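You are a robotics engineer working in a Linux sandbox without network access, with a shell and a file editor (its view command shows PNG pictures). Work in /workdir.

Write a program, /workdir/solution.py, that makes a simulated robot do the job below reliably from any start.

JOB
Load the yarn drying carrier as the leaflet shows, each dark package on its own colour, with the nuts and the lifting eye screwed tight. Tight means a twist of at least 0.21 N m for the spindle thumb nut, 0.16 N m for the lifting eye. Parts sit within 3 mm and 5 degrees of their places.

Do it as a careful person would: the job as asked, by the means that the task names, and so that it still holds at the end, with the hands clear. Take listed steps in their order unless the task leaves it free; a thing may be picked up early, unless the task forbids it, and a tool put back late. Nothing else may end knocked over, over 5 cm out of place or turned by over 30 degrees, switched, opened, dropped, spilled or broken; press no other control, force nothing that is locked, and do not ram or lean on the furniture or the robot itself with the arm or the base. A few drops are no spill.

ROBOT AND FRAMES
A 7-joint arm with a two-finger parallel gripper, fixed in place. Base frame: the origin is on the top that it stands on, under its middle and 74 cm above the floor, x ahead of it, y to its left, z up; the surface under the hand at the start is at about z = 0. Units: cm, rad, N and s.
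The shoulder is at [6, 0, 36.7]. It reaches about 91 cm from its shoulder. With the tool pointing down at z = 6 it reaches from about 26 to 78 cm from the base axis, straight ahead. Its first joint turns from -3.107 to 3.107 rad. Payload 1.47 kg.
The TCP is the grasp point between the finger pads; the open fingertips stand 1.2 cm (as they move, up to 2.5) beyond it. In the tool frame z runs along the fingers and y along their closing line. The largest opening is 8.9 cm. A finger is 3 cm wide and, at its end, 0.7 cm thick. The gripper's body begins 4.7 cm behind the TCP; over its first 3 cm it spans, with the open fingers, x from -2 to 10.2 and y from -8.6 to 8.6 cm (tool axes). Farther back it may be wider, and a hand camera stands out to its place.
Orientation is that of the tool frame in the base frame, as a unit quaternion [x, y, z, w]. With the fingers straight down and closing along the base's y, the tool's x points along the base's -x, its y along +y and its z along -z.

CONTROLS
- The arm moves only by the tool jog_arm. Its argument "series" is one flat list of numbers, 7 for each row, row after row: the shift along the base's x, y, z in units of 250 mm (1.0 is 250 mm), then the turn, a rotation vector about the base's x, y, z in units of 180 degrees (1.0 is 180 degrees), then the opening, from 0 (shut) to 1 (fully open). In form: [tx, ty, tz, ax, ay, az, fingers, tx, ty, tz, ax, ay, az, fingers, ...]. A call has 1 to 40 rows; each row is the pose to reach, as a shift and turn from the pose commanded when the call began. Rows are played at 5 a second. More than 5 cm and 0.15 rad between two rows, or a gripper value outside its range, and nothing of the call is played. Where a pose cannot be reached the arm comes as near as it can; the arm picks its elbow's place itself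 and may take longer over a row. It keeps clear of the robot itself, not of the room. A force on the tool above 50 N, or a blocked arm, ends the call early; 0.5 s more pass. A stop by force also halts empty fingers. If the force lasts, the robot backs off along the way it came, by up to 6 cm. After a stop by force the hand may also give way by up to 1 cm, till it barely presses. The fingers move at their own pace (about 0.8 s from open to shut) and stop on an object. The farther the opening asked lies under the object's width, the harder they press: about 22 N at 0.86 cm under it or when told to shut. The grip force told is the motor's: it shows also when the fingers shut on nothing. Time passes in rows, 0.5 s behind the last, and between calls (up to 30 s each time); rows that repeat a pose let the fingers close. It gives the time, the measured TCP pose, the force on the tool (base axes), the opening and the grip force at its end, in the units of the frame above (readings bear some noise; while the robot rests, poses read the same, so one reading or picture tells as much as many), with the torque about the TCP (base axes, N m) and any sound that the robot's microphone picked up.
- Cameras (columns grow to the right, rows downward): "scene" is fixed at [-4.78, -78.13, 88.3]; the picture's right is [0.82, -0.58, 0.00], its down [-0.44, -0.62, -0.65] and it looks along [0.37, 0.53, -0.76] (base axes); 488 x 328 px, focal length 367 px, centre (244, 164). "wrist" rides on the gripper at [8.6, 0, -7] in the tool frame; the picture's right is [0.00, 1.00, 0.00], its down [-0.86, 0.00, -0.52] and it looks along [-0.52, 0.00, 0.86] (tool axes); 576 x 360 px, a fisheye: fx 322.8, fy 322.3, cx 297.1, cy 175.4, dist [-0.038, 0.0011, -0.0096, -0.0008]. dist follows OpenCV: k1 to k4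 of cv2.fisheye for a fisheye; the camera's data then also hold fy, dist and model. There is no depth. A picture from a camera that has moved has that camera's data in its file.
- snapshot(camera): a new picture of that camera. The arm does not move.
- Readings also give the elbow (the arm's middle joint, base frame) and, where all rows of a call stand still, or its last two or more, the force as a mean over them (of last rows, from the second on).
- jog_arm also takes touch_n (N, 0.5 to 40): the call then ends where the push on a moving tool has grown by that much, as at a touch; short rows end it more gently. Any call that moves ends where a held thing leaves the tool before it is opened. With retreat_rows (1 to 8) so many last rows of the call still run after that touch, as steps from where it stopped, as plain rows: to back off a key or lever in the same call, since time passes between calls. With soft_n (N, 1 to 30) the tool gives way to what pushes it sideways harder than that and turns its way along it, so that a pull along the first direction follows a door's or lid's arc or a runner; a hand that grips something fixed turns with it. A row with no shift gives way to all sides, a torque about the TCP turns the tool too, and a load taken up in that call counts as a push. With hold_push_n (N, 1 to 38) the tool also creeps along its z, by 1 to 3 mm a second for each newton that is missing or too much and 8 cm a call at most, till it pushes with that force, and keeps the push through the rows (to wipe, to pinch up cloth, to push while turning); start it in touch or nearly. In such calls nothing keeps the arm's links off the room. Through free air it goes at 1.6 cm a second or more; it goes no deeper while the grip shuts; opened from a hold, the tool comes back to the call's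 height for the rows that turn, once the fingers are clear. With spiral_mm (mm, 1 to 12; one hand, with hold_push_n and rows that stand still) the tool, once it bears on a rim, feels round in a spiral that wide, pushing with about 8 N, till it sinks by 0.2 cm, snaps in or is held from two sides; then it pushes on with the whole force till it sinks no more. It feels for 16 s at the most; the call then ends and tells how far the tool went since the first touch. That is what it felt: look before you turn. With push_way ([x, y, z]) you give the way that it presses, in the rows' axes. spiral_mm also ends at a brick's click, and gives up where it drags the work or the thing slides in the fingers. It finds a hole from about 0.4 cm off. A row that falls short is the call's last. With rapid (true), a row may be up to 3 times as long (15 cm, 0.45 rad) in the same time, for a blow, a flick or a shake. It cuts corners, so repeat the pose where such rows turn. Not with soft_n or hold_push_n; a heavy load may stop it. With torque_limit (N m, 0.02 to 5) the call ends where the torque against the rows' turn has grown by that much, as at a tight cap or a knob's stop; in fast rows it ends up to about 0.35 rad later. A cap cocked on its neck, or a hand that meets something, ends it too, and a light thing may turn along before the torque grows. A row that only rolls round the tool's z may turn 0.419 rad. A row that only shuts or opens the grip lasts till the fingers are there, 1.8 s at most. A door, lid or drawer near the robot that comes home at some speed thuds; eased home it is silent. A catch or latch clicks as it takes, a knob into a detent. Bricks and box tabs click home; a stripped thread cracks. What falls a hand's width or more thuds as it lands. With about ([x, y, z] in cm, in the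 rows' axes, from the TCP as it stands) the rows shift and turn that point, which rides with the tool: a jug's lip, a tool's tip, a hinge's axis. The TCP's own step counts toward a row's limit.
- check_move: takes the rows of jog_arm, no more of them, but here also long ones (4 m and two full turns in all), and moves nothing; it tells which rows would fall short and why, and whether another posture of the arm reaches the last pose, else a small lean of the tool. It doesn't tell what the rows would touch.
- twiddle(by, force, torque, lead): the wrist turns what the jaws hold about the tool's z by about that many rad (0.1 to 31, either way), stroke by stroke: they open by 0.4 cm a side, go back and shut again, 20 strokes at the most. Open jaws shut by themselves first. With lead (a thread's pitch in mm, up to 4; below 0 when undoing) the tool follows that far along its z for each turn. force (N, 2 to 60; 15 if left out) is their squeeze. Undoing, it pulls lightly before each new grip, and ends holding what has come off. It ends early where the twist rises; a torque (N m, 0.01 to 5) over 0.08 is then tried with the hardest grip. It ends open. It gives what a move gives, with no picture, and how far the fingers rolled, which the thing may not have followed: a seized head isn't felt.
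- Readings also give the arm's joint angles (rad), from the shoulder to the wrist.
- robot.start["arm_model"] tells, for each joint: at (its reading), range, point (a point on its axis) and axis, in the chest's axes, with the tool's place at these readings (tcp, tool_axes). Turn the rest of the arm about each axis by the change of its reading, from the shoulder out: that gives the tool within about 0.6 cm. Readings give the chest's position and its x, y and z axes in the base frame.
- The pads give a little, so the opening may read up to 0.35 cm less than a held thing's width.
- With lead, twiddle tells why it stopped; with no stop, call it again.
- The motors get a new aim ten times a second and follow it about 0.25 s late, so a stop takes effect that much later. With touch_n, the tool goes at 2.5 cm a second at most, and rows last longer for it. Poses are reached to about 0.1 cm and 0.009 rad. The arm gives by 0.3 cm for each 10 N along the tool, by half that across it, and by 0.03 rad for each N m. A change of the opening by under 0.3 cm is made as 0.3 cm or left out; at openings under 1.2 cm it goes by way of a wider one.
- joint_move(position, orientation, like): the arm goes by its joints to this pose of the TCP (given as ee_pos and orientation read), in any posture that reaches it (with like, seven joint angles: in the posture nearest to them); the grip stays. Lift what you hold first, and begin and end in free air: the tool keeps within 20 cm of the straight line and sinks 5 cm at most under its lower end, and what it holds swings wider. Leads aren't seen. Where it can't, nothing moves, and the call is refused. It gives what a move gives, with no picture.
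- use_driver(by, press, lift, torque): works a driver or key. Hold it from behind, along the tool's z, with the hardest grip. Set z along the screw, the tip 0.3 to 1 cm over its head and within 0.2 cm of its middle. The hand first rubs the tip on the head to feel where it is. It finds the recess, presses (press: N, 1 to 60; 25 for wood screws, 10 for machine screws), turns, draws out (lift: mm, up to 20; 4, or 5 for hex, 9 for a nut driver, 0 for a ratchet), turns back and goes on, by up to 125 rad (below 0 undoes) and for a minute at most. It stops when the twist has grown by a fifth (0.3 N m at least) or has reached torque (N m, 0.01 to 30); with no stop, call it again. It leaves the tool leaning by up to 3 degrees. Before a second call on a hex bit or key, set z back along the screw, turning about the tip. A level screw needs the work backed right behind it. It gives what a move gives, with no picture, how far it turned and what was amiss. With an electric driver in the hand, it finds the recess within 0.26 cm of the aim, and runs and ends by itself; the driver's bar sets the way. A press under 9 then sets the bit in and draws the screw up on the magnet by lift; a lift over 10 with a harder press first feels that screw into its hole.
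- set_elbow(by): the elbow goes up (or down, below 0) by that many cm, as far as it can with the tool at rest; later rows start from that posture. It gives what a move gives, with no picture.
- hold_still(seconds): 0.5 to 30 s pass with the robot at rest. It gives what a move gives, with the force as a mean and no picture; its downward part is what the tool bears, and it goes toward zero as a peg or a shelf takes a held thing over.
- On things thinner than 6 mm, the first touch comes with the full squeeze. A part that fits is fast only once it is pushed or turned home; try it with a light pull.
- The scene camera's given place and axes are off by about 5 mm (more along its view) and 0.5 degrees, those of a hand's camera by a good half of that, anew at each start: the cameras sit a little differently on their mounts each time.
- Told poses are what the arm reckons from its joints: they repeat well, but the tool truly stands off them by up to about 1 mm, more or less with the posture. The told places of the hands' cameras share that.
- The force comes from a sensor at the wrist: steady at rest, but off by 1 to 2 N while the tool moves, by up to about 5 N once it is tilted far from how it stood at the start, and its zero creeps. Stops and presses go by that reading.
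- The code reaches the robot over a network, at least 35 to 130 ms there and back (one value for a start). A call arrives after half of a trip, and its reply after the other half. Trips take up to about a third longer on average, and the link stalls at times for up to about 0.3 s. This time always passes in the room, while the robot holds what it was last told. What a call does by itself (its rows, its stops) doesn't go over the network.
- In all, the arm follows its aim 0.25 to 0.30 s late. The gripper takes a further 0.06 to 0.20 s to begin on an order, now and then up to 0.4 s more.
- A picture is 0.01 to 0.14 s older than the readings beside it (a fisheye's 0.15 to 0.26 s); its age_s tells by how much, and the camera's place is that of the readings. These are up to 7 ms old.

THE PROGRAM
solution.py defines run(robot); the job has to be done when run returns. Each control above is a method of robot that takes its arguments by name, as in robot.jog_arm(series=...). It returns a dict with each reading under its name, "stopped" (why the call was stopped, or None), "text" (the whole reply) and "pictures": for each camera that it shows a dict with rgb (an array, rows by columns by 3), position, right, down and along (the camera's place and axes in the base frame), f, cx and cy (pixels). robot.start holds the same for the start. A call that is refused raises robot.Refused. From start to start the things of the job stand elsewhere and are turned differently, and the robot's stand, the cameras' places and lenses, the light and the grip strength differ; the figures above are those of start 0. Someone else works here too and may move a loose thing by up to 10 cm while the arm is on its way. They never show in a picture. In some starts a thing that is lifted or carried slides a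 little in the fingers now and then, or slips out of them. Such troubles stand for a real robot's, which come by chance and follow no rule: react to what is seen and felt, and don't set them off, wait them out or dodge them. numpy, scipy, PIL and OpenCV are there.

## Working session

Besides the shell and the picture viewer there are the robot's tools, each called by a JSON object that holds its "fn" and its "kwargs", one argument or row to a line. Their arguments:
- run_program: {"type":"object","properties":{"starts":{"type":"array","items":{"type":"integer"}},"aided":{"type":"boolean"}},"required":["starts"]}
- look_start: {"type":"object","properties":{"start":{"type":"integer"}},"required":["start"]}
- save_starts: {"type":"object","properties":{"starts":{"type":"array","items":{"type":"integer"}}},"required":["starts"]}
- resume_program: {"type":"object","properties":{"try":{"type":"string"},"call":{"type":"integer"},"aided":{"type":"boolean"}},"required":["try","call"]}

Start 0 reads:
t: 0.0
ee_pos: [46.71, -2.49, 35.79]
orientation: [-0.001, 1.0, -0.001, 0.0]
wrist_force: [0.0, 0.0, 0.0]
wrist_torque: [0.0, 0.0, 0.0]
width: 8.88
gripper_force: 0.1
joint angles: [1.379, -0.735, -1.131, 2.142, -0.663, 1.41, -2.644]
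elbow: [7.19, -18.61, 59.9]
chest position: [0.0, -0.01, 36.7]
chest axes: [[1.0, 0.0, 0.0], [0.0, 1.0, 0.0], [0.0, 0.0, 1.0]]
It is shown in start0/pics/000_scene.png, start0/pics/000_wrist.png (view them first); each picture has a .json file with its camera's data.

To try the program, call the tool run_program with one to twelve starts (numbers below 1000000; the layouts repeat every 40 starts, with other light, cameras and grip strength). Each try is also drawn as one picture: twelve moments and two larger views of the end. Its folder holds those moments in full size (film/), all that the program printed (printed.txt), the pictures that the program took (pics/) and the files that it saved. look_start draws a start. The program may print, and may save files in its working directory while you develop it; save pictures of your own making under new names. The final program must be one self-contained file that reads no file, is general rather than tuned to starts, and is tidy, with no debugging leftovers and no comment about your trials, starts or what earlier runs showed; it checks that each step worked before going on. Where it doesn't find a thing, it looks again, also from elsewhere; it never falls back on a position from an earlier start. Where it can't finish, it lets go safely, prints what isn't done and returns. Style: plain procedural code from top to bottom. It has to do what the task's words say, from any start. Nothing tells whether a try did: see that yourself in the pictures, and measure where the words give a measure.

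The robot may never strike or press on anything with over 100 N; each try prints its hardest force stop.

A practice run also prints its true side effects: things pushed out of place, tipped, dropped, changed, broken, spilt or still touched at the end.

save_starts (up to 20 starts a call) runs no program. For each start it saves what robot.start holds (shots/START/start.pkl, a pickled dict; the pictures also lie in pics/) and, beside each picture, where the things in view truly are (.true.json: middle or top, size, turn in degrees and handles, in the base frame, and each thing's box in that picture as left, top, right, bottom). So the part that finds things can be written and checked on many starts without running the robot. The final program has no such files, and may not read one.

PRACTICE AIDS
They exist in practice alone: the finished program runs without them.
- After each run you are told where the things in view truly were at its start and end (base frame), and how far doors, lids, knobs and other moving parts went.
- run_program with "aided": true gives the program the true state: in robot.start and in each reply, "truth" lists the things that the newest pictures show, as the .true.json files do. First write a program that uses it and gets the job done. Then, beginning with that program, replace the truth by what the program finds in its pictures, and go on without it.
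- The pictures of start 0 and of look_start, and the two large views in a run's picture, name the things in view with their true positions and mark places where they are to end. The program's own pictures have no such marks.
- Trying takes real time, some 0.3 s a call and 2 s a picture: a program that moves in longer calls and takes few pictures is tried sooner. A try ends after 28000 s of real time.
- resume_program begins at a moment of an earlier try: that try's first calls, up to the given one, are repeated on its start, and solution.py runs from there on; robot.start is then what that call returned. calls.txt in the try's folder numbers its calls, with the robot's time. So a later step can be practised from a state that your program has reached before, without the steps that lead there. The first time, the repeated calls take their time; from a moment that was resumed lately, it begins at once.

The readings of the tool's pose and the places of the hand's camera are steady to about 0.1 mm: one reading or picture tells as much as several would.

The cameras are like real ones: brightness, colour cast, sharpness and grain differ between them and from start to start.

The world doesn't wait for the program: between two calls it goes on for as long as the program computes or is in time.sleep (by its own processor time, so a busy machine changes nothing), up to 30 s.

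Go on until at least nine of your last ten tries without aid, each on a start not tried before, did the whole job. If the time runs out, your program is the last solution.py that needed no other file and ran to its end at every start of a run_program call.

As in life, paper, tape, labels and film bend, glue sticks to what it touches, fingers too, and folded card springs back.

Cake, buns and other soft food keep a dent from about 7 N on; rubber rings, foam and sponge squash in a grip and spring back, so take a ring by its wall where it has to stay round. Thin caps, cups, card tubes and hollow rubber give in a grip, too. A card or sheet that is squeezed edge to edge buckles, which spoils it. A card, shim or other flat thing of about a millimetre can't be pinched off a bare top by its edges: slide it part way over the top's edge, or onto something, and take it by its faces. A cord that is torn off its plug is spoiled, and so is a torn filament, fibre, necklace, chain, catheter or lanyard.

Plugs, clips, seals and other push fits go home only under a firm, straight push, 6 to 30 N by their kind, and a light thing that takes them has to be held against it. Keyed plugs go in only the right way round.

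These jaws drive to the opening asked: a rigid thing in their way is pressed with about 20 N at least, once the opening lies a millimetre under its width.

```bash
cd /workdir; ls -laR . | head -50; cat start0/pics/*.json; nproc; free -g; python3 -c "import cv2, scipy, numpy; print(cv2.__version__, scipy.__version__, numpy.__version__)"
```

```text
.:
total 16
drwxr-xr-x  4 agent agent 4096 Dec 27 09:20 .
drwxr-xr-x 22 root  root  4096 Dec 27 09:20 ..
drwxr-xr-x  2 agent agent 4096 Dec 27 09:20 pics
drwxr-xr-x  3 agent agent 4096 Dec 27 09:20 start0

./pics:
total 8
drwxr-xr-x 2 agent agent 4096 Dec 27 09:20 .
drwxr-xr-x 4 agent agent 4096 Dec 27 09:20 ..

./start0:
total 12
drwxr-xr-x 3 agent agent 4096 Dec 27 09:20 .
drwxr-xr-x 4 agent agent 4096 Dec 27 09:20 ..
drwxr-xr-x 2 agent agent 4096 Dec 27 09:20 pics

./start0/pics:
total 648
drwxr-xr-x 2 agent agent   4096 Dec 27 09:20 .
drwxr-xr-x 3 agent agent   4096 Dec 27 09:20 ..
-rw-r--r-- 1 agent agent    194 Jan  1  1970 000_scene.json
-rw-r--r-- 1 agent agent 319527 Jan  1  1970 000_scene.png
-rw-r--r-- 1 agent agent    269 Jan  1  1970 000_wrist.json
-rw-r--r-- 1 agent agent 319827 Jan  1  1970 000_wrist.png
{"position": [-4.78, -78.13, 88.3], "right": [0.8159, -0.5782, 0.0], "down": [-0.4402, -0.6211, -0.6484], "along": [0.3749, 0.529, -0.7613], "f": 366.9, "cx": 244.0, "cy": 164.0, "age_s": 0.075}{"position": [38.21, -2.45, 42.76], "right": [-0.001, 1.0, -0.0004], "down": [0.8555, 0.0011, 0.5178], "along": [0.5178, 0.0002, -0.8555], "f": 322.8, "cx": 297.1, "cy": 175.4, "fy": 322.3, "dist": [-0.038, 0.0011, -0.0096, -0.0008], "model": "fisheye", "age_s": 0.235}2
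               total        used        free      shared  buff/cache   available
Mem:               3           0           3           0           0           3
Swap:              0           0           0
4.12.0 1.16.1 2.3.5
```

View /workdir/start0/pics/000_scene.png

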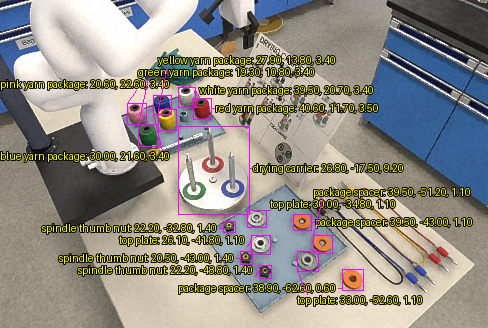

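View /workdir/start0/pics/000_wrist.png

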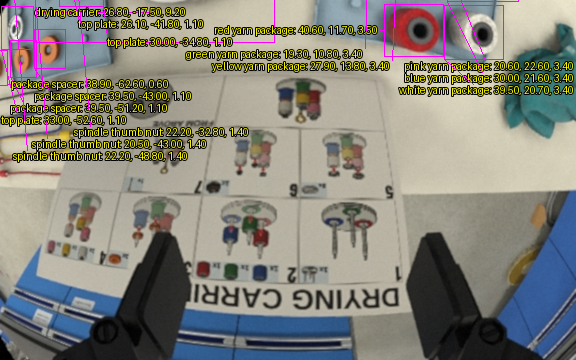

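{"fn": "save_starts", "kwargs": {
  "starts": [0,1,2,3,4,5,6,7,8,9,10,11,12,13,14,15,16,17,18,19]
}}

```text
shots/0: start.pkl, pics/000_scene.true.json, pics/000_wrist.true.json
shots/1: start.pkl, pics/000_scene.true.json, pics/000_wrist.true.json
shots/2: start.pkl, pics/000_scene.true.json, pics/000_wrist.true.json
shots/3: start.pkl, pics/000_scene.true.json, pics/000_wrist.true.json
shots/4: start.pkl, pics/000_scene.true.json, pics/000_wrist.true.json
start 5: the simulator could not run this start; take another
shots/6: start.pkl, pics/000_scene.true.json, pics/000_wrist.true.json
shots/7: start.pkl, pics/000_scene.true.json, pics/000_wrist.true.json
shots/8: start.pkl, pics/000_scene.true.json, pics/000_wrist.true.json
shots/9: start.pkl, pics/000_scene.true.json, pics/000_wrist.true.json
shots/10: start.pkl, pics/000_scene.true.json, pics/000_wrist.true.json
shots/11: start.pkl, pics/000_scene.true.json, pics/000_wrist.true.json
shots/12: start.pkl, pics/000_scene.true.json, pics/000_wrist.true.json
shots/13: start.pkl, pics/000_scene.true.json, pics/000_wrist.true.json
shots/14: start.pkl, pics/000_scene.true.json, pics/000_wrist.true.json
shots/15: start.pkl, pics/000_scene.true.json, pics/000_wrist.true.json
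shots/16: start.pkl, pics/000_scene.true.json, pics/000_wrist.true.json
shots/17: start.pkl, pics/000_scene.true.json, pics/000_wrist.true.json
shots/18: start.pkl, pics/000_scene.true.json, pics/000_wrist.true.json
shots/19: start.pkl, pics/000_scene.true.json, pics/000_wrist.true.json
```

{"fn": "look_start", "kwargs": {
  "start": 1
}}

```text
t: 0.0
ee_pos: [45.94, 1.18, 32.16]
orientation: [0.002, 1.0, 0.001, 0.0]
wrist_force: [0.0, 0.0, 0.0]
wrist_torque: [0.0, 0.0, 0.0]
width: 8.88
gripper_force: 0.0
joint angles: [1.51, -0.859, -1.176, 2.234, -0.787, 1.396, -2.459]
elbow: [9.6, -21.09, 57.4]
chest position: [-0.0, 0.01, 36.71]
chest axes: [[1.0, 0.0, 0.0], [0.0, 1.0, 0.0], [0.0, 0.0, 1.0]]
pictures: runs/002_start1/pics/000_scene.png, runs/002_start1/pics/000_wrist.png
```

```bash
cd /workdir; cat shots/0/pics/000_scene.true.json | python3 -m json.tool --compact | sed 's/},{"name/},\n{"name/g'; echo; python3 -c "
import pickle
d=pickle.load(open('shots/0/start.pkl','rb'))
for k,v in d.items():
    if k!='pictures': print(k,v)
print({k:(v if k!='rgb' else v.shape) for k,v in d['pictures']['wrist'].items()})
"; ls shots/0/pics
python3 -c "
from PIL import Image
im=Image.open('shots/0/pics/000_scene.png'); im.resize((im.width*3,im.height*3),Image.LANCZOS).save('/tmp/a.png')
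im=Image.open('shots/0/pics/000_wrist.png').rotate(180); im.resize((im.width*3,im.height*3),Image.LANCZOS).save('/tmp/b.png')
"
```

```text
{"time_s":0.0,"things":[{"name":"drying carrier","centre":[26.8,-17.5,9.2],"size":[21.0,21.0,18.3],"yaw":-91.0,"tilt":0,"foot_top_z":[0.0,18.3],"box":[178,126,249,214]},
{"name":"red yarn package","centre":[40.6,11.7,3.5],"size":[5.7,5.7,5.8],"yaw":-114.0,"tilt":3,"foot_top_z":[0.4,6.5],"box":[193,98,211,119]},
{"name":"pink yarn package","centre":[20.6,22.6,3.4],"size":[5.7,5.7,5.8],"yaw":-96.0,"tilt":0,"foot_top_z":[0.5,6.3],"box":[127,103,146,124]},
{"name":"package spacer","centre":[38.9,-62.6,0.6],"size":[4.9,4.7,1.2],"yaw":130.0,"tilt":0,"foot_top_z":[0.0,1.2],"box":[342,269,363,290]},
{"name":"top plate","centre":[30.0,-34.8,1.1],"size":[5.3,5.0,1.2],"yaw":-90.0,"tilt":0,"foot_top_z":[0.5,1.7],"box":[247,210,266,227]},
{"name":"green yarn package","centre":[19.3,10.8,3.4],"size":[5.7,5.7,5.8],"yaw":83.0,"tilt":0,"foot_top_z":[0.5,6.3],"box":[138,124,158,146]},
{"name":"yellow yarn package","centre":[27.9,13.8,3.4],"size":[5.7,5.7,5.8],"yaw":13.0,"tilt":0,"foot_top_z":[0.5,6.3],"box":[158,109,176,130]},
{"name":"package spacer","centre":[39.5,-43.0,1.1],"size":[4.9,4.7,1.2],"yaw":-90.0,"tilt":0,"foot_top_z":[0.5,1.7],"box":[293,214,311,230]},
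{"name":"top plate","centre":[26.1,-41.8,1.1],"size":[5.3,5.0,1.2],"yaw":0.0,"tilt":0,"foot_top_z":[0.5,1.7],"box":[251,235,270,254]},
{"name":"blue yarn package","centre":[30.0,21.6,3.4],"size":[5.7,5.7,5.8],"yaw":-96.0,"tilt":0,"foot_top_z":[0.5,6.3],"box":[153,95,171,114]},
{"name":"white yarn package","centre":[39.5,20.7,3.4],"size":[5.7,5.7,5.8],"yaw":-96.0,"tilt":0,"foot_top_z":[0.5,6.3],"box":[178,87,195,107]},
{"name":"package spacer","centre":[39.5,-51.2,1.1],"size":[4.9,4.7,1.2],"yaw":-90.0,"tilt":0,"foot_top_z":[0.5,1.7],"box":[313,235,332,253]},
{"name":"top plate","centre":[33.0,-52.6,1.1],"size":[5.3,5.0,1.2],"yaw":-1.0,"tilt":0,"foot_top_z":[0.5,1.7],"box":[297,251,318,271]},
{"name":"spindle thumb nut","centre":[22.2,-32.8,1.4],"size":[3.1,3.0,1.7],"yaw":139.0,"tilt":0,"foot_top_z":[0.5,2.2],"box":[223,221,235,232]},
{"name":"spindle thumb nut","centre":[20.5,-43.0,1.4],"size":[3.1,3.0,1.7],"yaw":-90.0,"tilt":0,"foot_top_z":[0.5,2.2],"box":[240,251,252,264]},
{"name":"spindle thumb nut","centre":[22.2,-48.8,1.4],"size":[3.1,3.0,1.7],"yaw":-30.0,"tilt":0,"foot_top_z":[0.5,2.2],"box":[259,265,271,278]}]}

stopped None
text t: 0.0
ee_pos: [46.71, -2.49, 35.79]
orientation: [-0.001, 1.0, -0.001, 0.0]
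wrist_force: [0.0, 0.0, 0.0]
wrist_torque: [0.0, 0.0, 0.0]
width: 8.88
gripper_force: 0.1
joint angles: [1.379, -0.735, -1.131, 2.142, -0.663, 1.41, -2.644]
elbow: [7.19, -18.61, 59.9]
chest position: [0.0, -0.01, 36.7]
chest axes: [[1.0, 0.0, 0.0], [0.0, 1.0, 0.0], [0.0, 0.0, 1.0]]
t 0.0
ee_pos [46.71, -2.49, 35.79]
orientation [-0.001, 1.0, -0.001, 0.0]
wrist_force [0.0, 0.0, 0.0]
wrist_torque [0.0, 0.0, 0.0]
width 8.88
gripper_force 0.1
joint angles [1.379, -0.735, -1.131, 2.142, -0.663, 1.41, -2.644]
elbow [7.19, -18.61, 59.9]
chest position [0.0, -0.01, 36.7]
chest axes [[1.0, 0.0, 0.0], [0.0, 1.0, 0.0], [0.0, 0.0, 1.0]]
arm_model {'at': [1.37898, -0.73461, -1.13045, 2.14222, -0.66253, 1.4097, -2.64365], 'range': [[-3.05433, 3.05433], [-2.02458, 2.05949], [-3.05433, 3.05433], [-0.05236, 3.15905], [-3.05433, 3.05433], [-1.65806, 3.10669], [-3.05433, 3.05433]], 'point': [[6.0, 0.0, 0.0], [6.0, 0.0, 0.0], [2.26, -19.28, 21.75], [7.24, -18.55, 23.25], [40.06, -6.1, 23.77], [40.06, -6.1, 23.77], [46.74, -2.47, 14.06]], 'axis': [[0.0, 0.0, 1.0], [-0.9817, 0.1906, 0.0], [-0.1278, -0.658, 0.7421], [-0.2905, 0.7402, 0.6064], [0.8668, 0.472, -0.161], [-0.4784, 0.8781, -0.0008], [-0.0002, -0.001, -1.0]], 'slides': [False, False, False, False, False, False, False], 'tcp': [46.73, -2.49, -0.92], 'tool_axes': [[-1.0, -0.0009, 0.0002], [-0.0009, 1.0, -0.001], [-0.0002, -0.001, -1.0]]}
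{'position': array([38.21, -2.45, 42.76]), 'right': array([-1.e-03,  1.e+00, -4.e-04]), 'down': array([0.8555, 0.0011, 0.5178]), 'along': array([ 5.178e-01,  2.000e-04, -8.555e-01]), 'f': 322.8, 'cx': 297.1, 'cy': 175.4, 'fy': 322.3, 'dist': array([-0.038 ,  0.0011, -0.0096, -0.0008]), 'model': 'fisheye', 'age_s': 0.235, 'rgb': (360, 576, 3)}
000_scene.json
000_scene.png
000_scene.true.json
000_wrist.json
000_wrist.png
000_wrist.true.json
```

View /tmp/a.png

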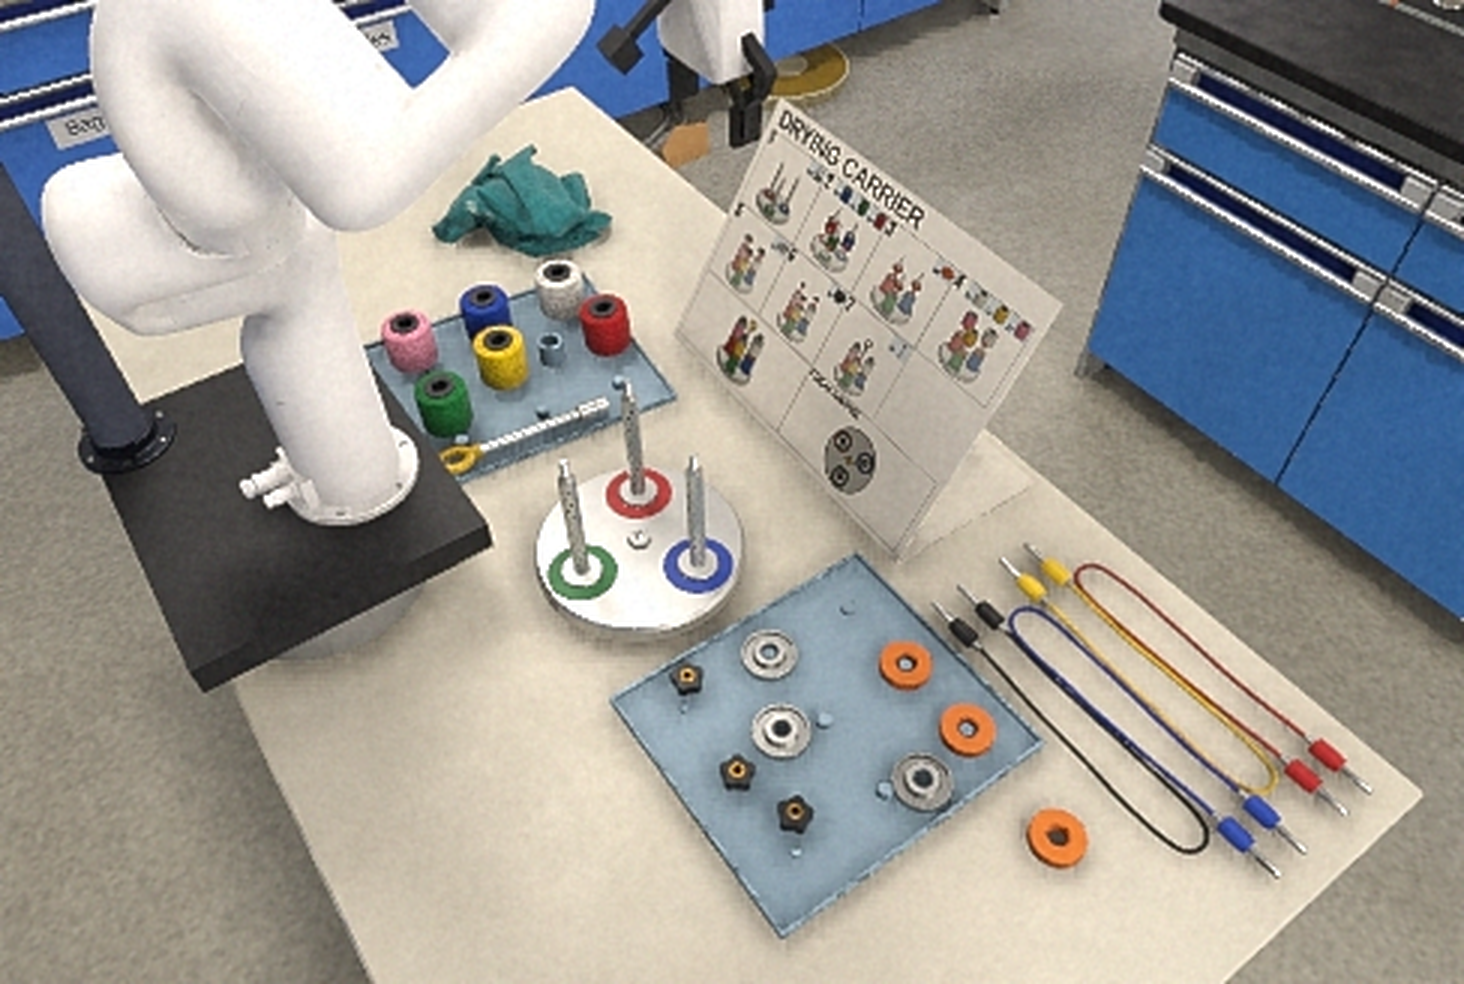

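View /tmp/b.png

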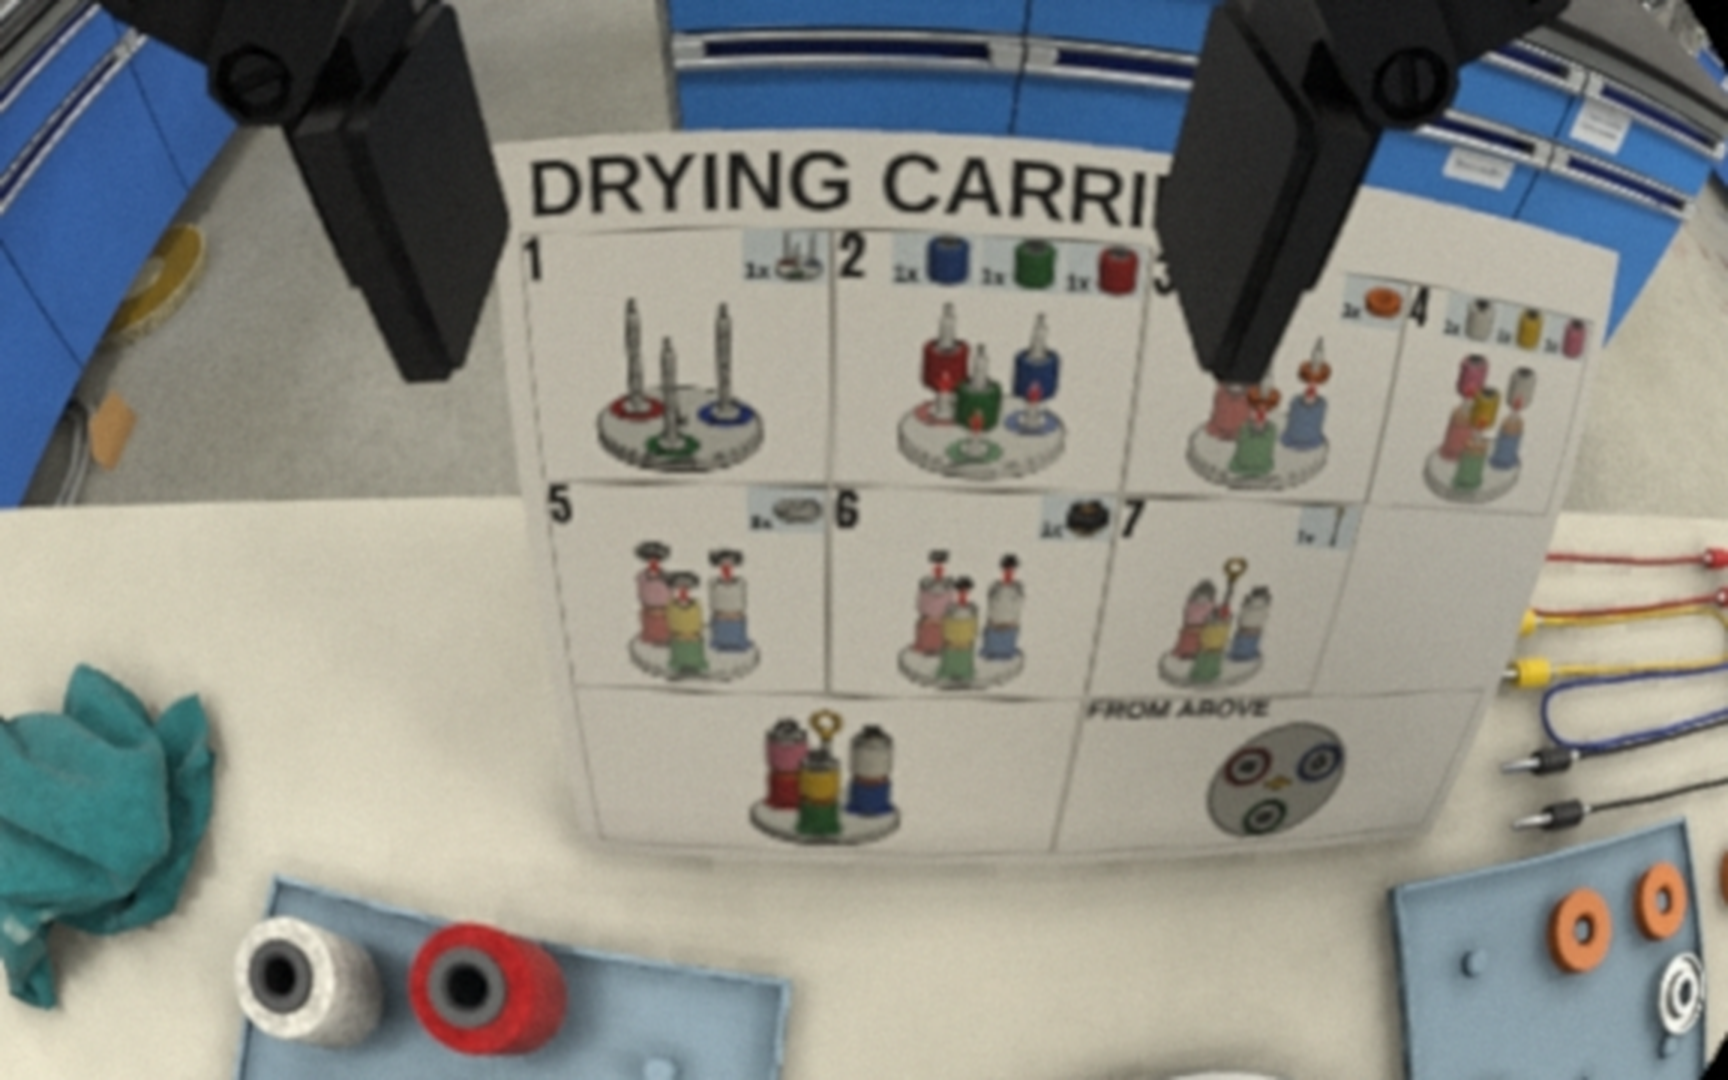

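{"fn": "save_starts", "kwargs": {
  "starts": [20,21,22,23,24,25,26,27,28,29,30,31,32,33,34,35,36,37,38,39]
}}

```text
shots/20: start.pkl, pics/000_scene.true.json, pics/000_wrist.true.json
shots/21: start.pkl, pics/000_scene.true.json, pics/000_wrist.true.json
shots/22: start.pkl, pics/000_scene.true.json, pics/000_wrist.true.json
shots/23: start.pkl, pics/000_scene.true.json, pics/000_wrist.true.json
shots/24: start.pkl, pics/000_scene.true.json, pics/000_wrist.true.json
shots/25: start.pkl, pics/000_scene.true.json, pics/000_wrist.true.json
shots/26: start.pkl, pics/000_scene.true.json, pics/000_wrist.true.json
shots/27: start.pkl, pics/000_scene.true.json, pics/000_wrist.true.json
shots/28: start.pkl, pics/000_scene.true.json, pics/000_wrist.true.json
shots/29: start.pkl, pics/000_scene.true.json, pics/000_wrist.true.json
shots/30: start.pkl, pics/000_scene.true.json, pics/000_wrist.true.json
shots/31: start.pkl, pics/000_scene.true.json, pics/000_wrist.true.json
shots/32: start.pkl, pics/000_scene.true.json, pics/000_wrist.true.json
shots/33: start.pkl, pics/000_scene.true.json, pics/000_wrist.true.json
shots/34: start.pkl, pics/000_scene.true.json, pics/000_wrist.true.json
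shots/35: start.pkl, pics/000_scene.true.json, pics/000_wrist.true.json
shots/36: start.pkl, pics/000_scene.true.json, pics/000_wrist.true.json
shots/37: start.pkl, pics/000_scene.true.json, pics/000_wrist.true.json
shots/38: start.pkl, pics/000_scene.true.json, pics/000_wrist.true.json
shots/39: start.pkl, pics/000_scene.true.json, pics/000_wrist.true.json
```

```bash
cd /workdir; python3 -c "
from PIL import Image, ImageDraw
import os
ids=[i for i in range(20) if os.path.exists(f'shots/{i}/pics/000_scene.png')]
for n,grp in enumerate([ids[:9],ids[9:18]]):
    W=Image.new('RGB',(488*3,328*3))
    for k,i in enumerate(grp):
        im=Image.open(f'shots/{i}/pics/000_scene.png').convert('RGB'); ImageDraw.Draw(im).text((5,5),str(i),fill=(255,0,0))
        W.paste(im,((k%3)*488,(k//3)*328))
    W.resize((int(W.width*1.3),int(W.height*1.3)),Image.LANCZOS).save(f'/tmp/m{n}.png')
"
```

```text
(no output)
```

View /tmp/m0.png

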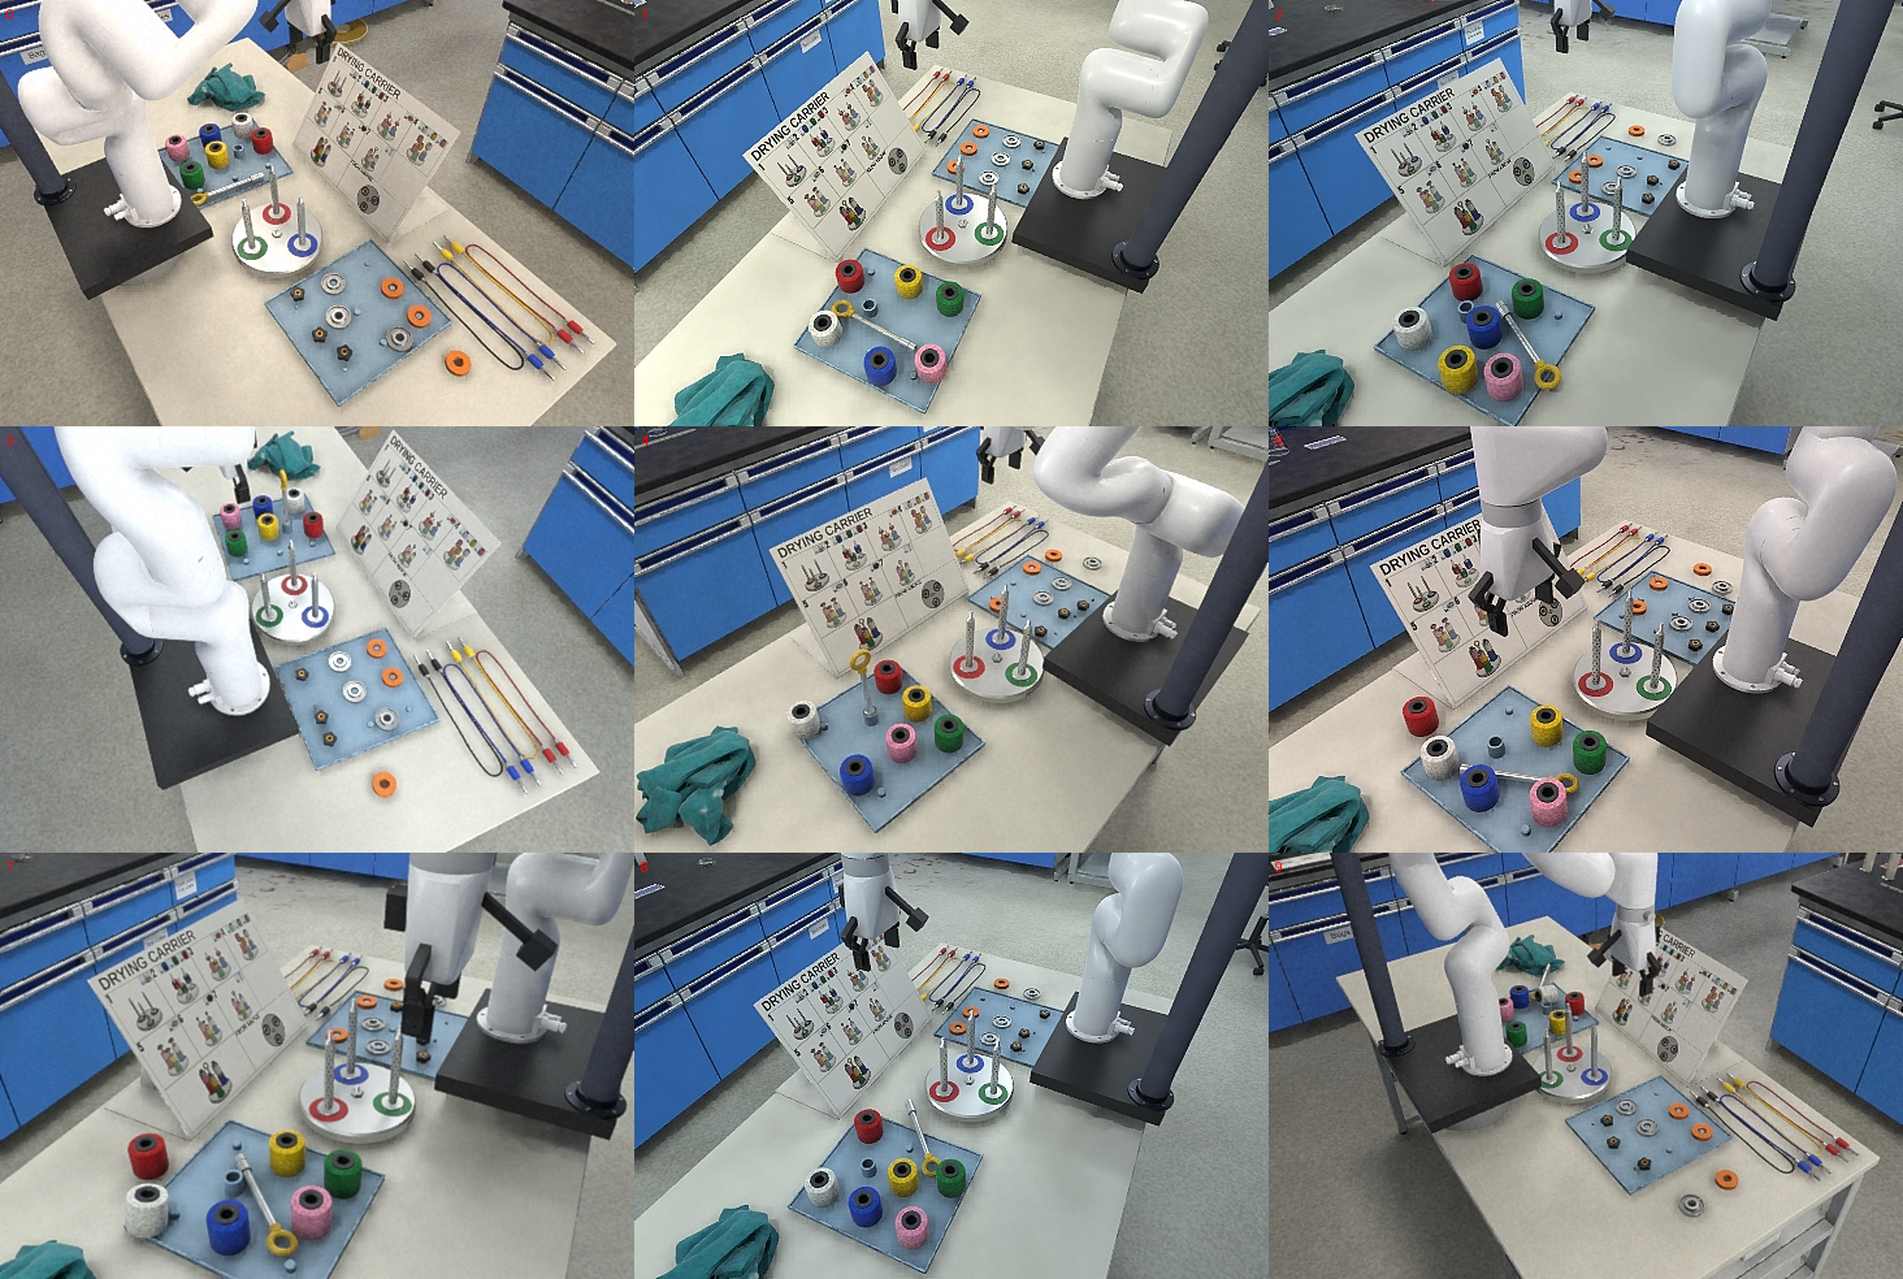

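View /tmp/m1.png

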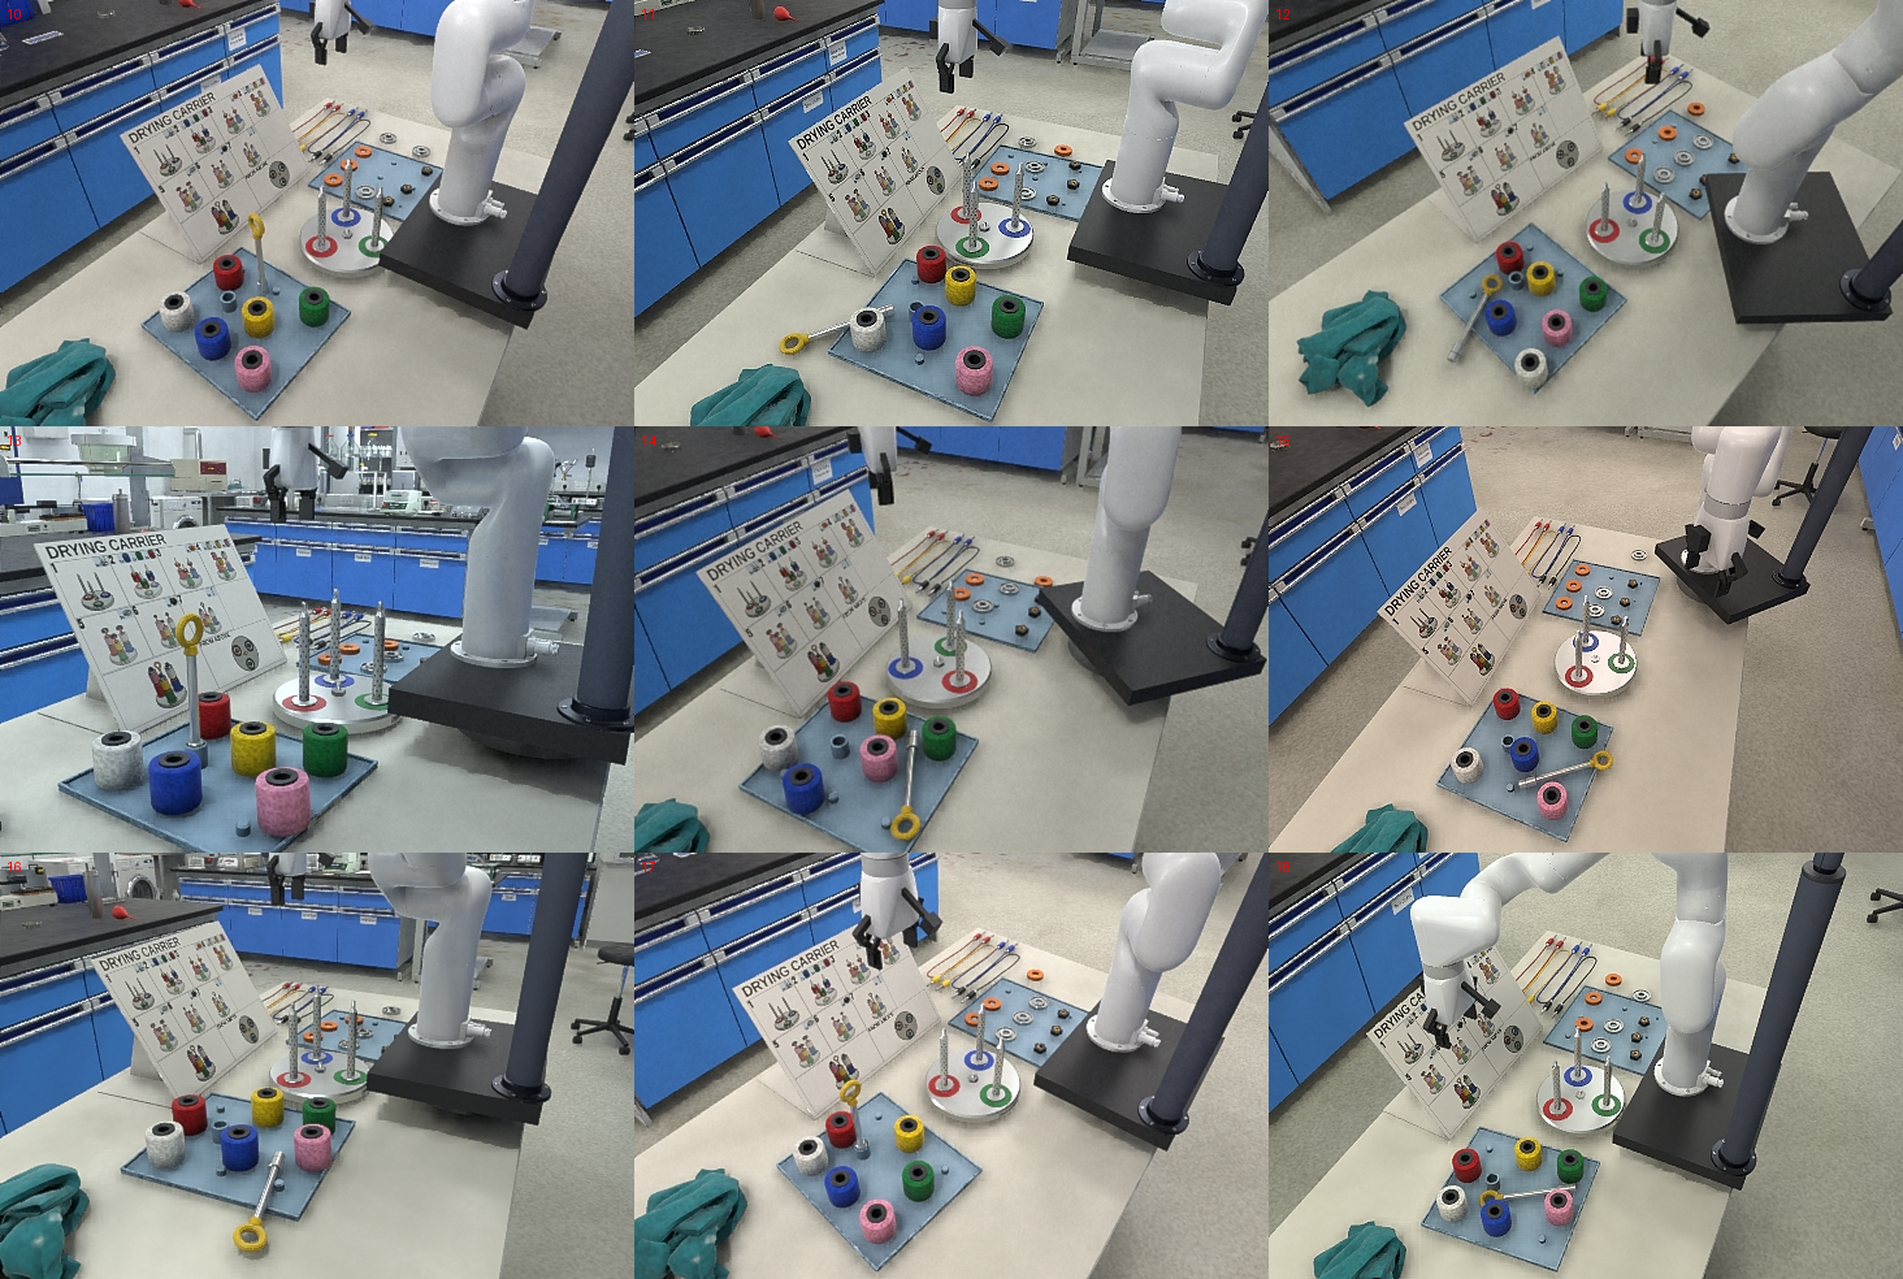

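```bash
cd /workdir; python3 -c "
from PIL import Image, ImageDraw
import os
ids=[i for i in range(19,40) if os.path.exists(f'shots/{i}/pics/000_scene.png')]
for n,grp in enumerate([ids[:12],ids[12:]]):
    W=Image.new('RGB',(488*4,328*3))
    for k,i in enumerate(grp):
        im=Image.open(f'shots/{i}/pics/000_scene.png').convert('RGB'); ImageDraw.Draw(im).text((5,5),str(i),fill=(255,0,0))
        W.paste(im,((k%4)*488,(k//4)*328))
    W.save(f'/tmp/m{n}.png')
"
python3 - <<'E'
import json,os,pickle,numpy as np
for i in range(40):
    p=f'/workdir/shots/{i}/pics/000_scene.true.json'
    if not os.path.exists(p): continue
    T={}
    th=json.load(open(p))['things']
    s=pickle.load(open(f'/workdir/shots/{i}/start.pkl','rb'))
    c=[t for t in th if 'carrier' in t['name']]
    e=[t for t in th if 'eye' in t['name']]
    print(i,len(th),'ee',s['ee_pos'],'car',c and (c[0]['centre'],c[0]['yaw']),'eye',e and (e[0]['centre'],e[0]['size'],e[0]['yaw'],e[0]['tilt']), 'cam',s['pictures']['scene']['position'].round(), 'tilts',[(t['name'][:5],t['tilt']) for t in th if t['tilt']>0 and 'eye' not in t['name']], set(t['name'] for t in th if not any(k in t['name'] for k in ['carrier','eye','yarn','spacer','plate','nut'])) or '')
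E
```

```text
0 16 ee [46.71, -2.49, 35.79] car ([26.8, -17.5, 9.2], -91.0) eye [] cam [ -5. -78.  88.] tilts [('red y', 3)] 
1 16 ee [45.94, 1.18, 32.16] car ([26.6, 18.9, 9.2], -86.0) eye [] cam [-0. 77. 82.] tilts [('red y', 3), ('pink ', 3), ('blue ', 3)] 
2 16 ee [49.59, -19.8, 28.73] car ([26.6, 13.3, 9.2], -85.0) eye [] cam [-11.  81.  70.] tilts [('yello', 3)] 
3 16 ee [20.54, 37.66, 27.61] car ([25.4, 19.8, 9.2], -85.0) eye [] cam [  6. -42.  91.] tilts [('red y', 3)] 
4 16 ee [46.2, -3.16, 29.82] car ([24.3, 22.6, 9.2], -88.0) eye [] cam [-18.  82.  80.] tilts [('white', 2)] 
6 16 ee [32.34, 28.97, 28.31] car ([26.9, 7.8, 9.2], -87.0) eye [] cam [-11.  71.  72.] tilts [] 
7 16 ee [10.26, 44.71, 35.18] car ([26.7, 23.6, 9.2], -85.0) eye [] cam [-4. 98. 65.] tilts [('white', 14), ('spind', 180)] 
8 16 ee [44.24, 29.94, 35.16] car ([27.3, 23.7, 9.2], -97.0) eye [] cam [-2. 90. 75.] tilts [('green', 3)] 
9 16 ee [34.05, -19.55, 32.45] car ([25.5, -7.1, 9.2], -88.0) eye [] cam [ -33. -105.   98.] tilts [('red y', 3), ('white', 81)] 
10 16 ee [49.71, -19.46, 27.71] car ([25.1, 13.3, 9.2], -88.0) eye [] cam [-9. 79. 70.] tilts [] 
11 16 ee [46.29, -0.18, 28.52] car ([32.9, 14.3, 9.2], -180.0) eye [] cam [ 3. 94. 68.] tilts [('red y', 1)] 
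12 16 ee [26.75, -27.35, 28.74] car ([30.5, -5.1, 9.2], -136.0) eye [] cam [41. 61. 91.] tilts [('white', 2)] 
13 16 ee [45.87, -6.32, 28.97] car ([27.3, 9.4, 9.2], -86.0) eye [] cam [-13.  87.  36.] tilts [('pink ', 3), ('spind', 3)] 
14 16 ee [43.24, -29.88, 28.95] car ([39.2, -3.7, 9.2], -39.0) eye ([51.4, 21.4, 1.4], [4.5, 2.0, 20.0], 162.0, 90) cam [61. 72. 66.] tilts [('blue ', 3), ('white', 3)] 
15 16 ee [28.67, 24.39, 29.83] car ([47.9, 13.9, 9.2], -125.0) eye [] cam [79. 72. 82.] tilts [] 
16 16 ee [44.83, -11.55, 32.91] car ([27.4, 9.7, 9.2], -90.0) eye [] cam [-9. 95. 48.] tilts [('pink ', 3)] 
17 16 ee [42.36, 29.51, 31.04] car ([26.7, 24.3, 9.2], -97.0) eye [] cam [-13.  85.  76.] tilts [] 
18 16 ee [48.91, 21.31, 25.93] car ([26.8, 9.2, 9.2], -89.0) eye [] cam [-12.  91. 107.] tilts [] 
19 16 ee [52.92, -0.41, 30.81] car ([27.0, 9.0, 9.2], -90.0) eye [] cam [ -3. -71.  65.] tilts [('pink ', 8), ('yello', 3), ('spind', 3)] 
20 16 ee [45.94, -5.74, 32.12] car ([35.2, 9.5, 9.2], 180.0) eye [] cam [-14.  67.  73.] tilts [] 
21 16 ee [42.5, -1.66, 31.47] car ([26.5, 23.4, 9.2], -95.0) eye [] cam [-32.  99. 104.] tilts [] 
22 16 ee [26.14, 38.4, 30.03] car ([27.2, 20.1, 9.2], -90.0) eye [] cam [-12. 121.  80.] tilts [] 
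23 16 ee [24.83, 31.92, 32.11] car ([26.0, 8.3, 9.2], -94.0) eye [] cam [-12.  75.  70.] tilts [('spind', 45)] 
24 16 ee [18.52, 43.79, 26.75] car ([24.3, 34.9, 9.2], -94.0) eye [] cam [-48. 123. 141.] tilts [('yello', 3)] 
25 16 ee [46.25, 0.81, 26.08] car ([27.4, 19.1, 9.2], -87.0) eye [] cam [ 0. 63. 91.] tilts [('red y', 10), ('yello', 3)] 
26 16 ee [13.49, 39.9, 33.81] car ([25.9, 22.6, 9.2], -92.0) eye [] cam [-27.  80.  63.] tilts [('spind', 3), ('spind', 3)] 
27 16 ee [16.81, 36.94, 36.35] car ([25.8, 14.8, 9.2], -90.0) eye [] cam [ -7. -46.  89.] tilts [('red y', 3), ('blue ', 3)] 
28 16 ee [36.38, 33.64, 29.55] car ([27.1, 8.3, 9.2], -90.0) eye [] cam [-1. 65. 86.] tilts [('green', 3), ('blue ', 3), ('white', 3)] 
29 16 ee [19.28, 34.27, 27.34] car ([27.1, 18.9, 9.2], -97.0) eye [] cam [-42. 108.  86.] tilts [('red y', 3)] 
30 16 ee [19.11, -34.53, 34.46] car ([31.3, -3.9, 9.2], -126.0) eye [] cam [57. 46. 89.] tilts [] 
31 16 ee [44.78, -11.7, 28.0] car ([41.5, -6.8, 9.2], -134.0) eye [] cam [45. 61. 94.] tilts [('red y', 3)] 
32 16 ee [31.52, 37.75, 29.39] car ([22.9, 9.3, 9.2], -91.0) eye [] cam [ -1. -48.  93.] tilts [] 
33 16 ee [45.6, -7.76, 30.79] car ([34.2, 15.1, 9.2], -1.0) eye [] cam [ 6. 99. 33.] tilts [] 
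34 16 ee [31.44, -25.64, 33.52] car ([33.3, -6.3, 9.2], -172.0) eye [] cam [  0. -68.  91.] tilts [] 
35 16 ee [46.01, 4.89, 29.44] car ([23.7, 14.1, 9.2], -94.0) eye [] cam [-15.  75.  74.] tilts [] 
36 16 ee [10.18, 45.44, 29.96] car ([27.0, 24.0, 9.2], -90.0) eye [] cam [-52. 144. 102.] tilts [('spind', 8)] 
37 16 ee [28.4, 29.46, 26.79] car ([24.8, 20.5, 9.2], -89.0) eye [] cam [-18. 117.  84.] tilts [('green', 3), ('spind', 2)] 
38 16 ee [44.78, -11.95, 28.27] car ([23.9, 23.9, 9.2], -88.0) eye [] cam [-10.  81.  82.] tilts [] 
39 16 ee [41.95, 32.91, 32.57] car ([26.4, 14.3, 9.2], -89.0) eye [] cam [-8. 62. 90.] tilts [] 
```

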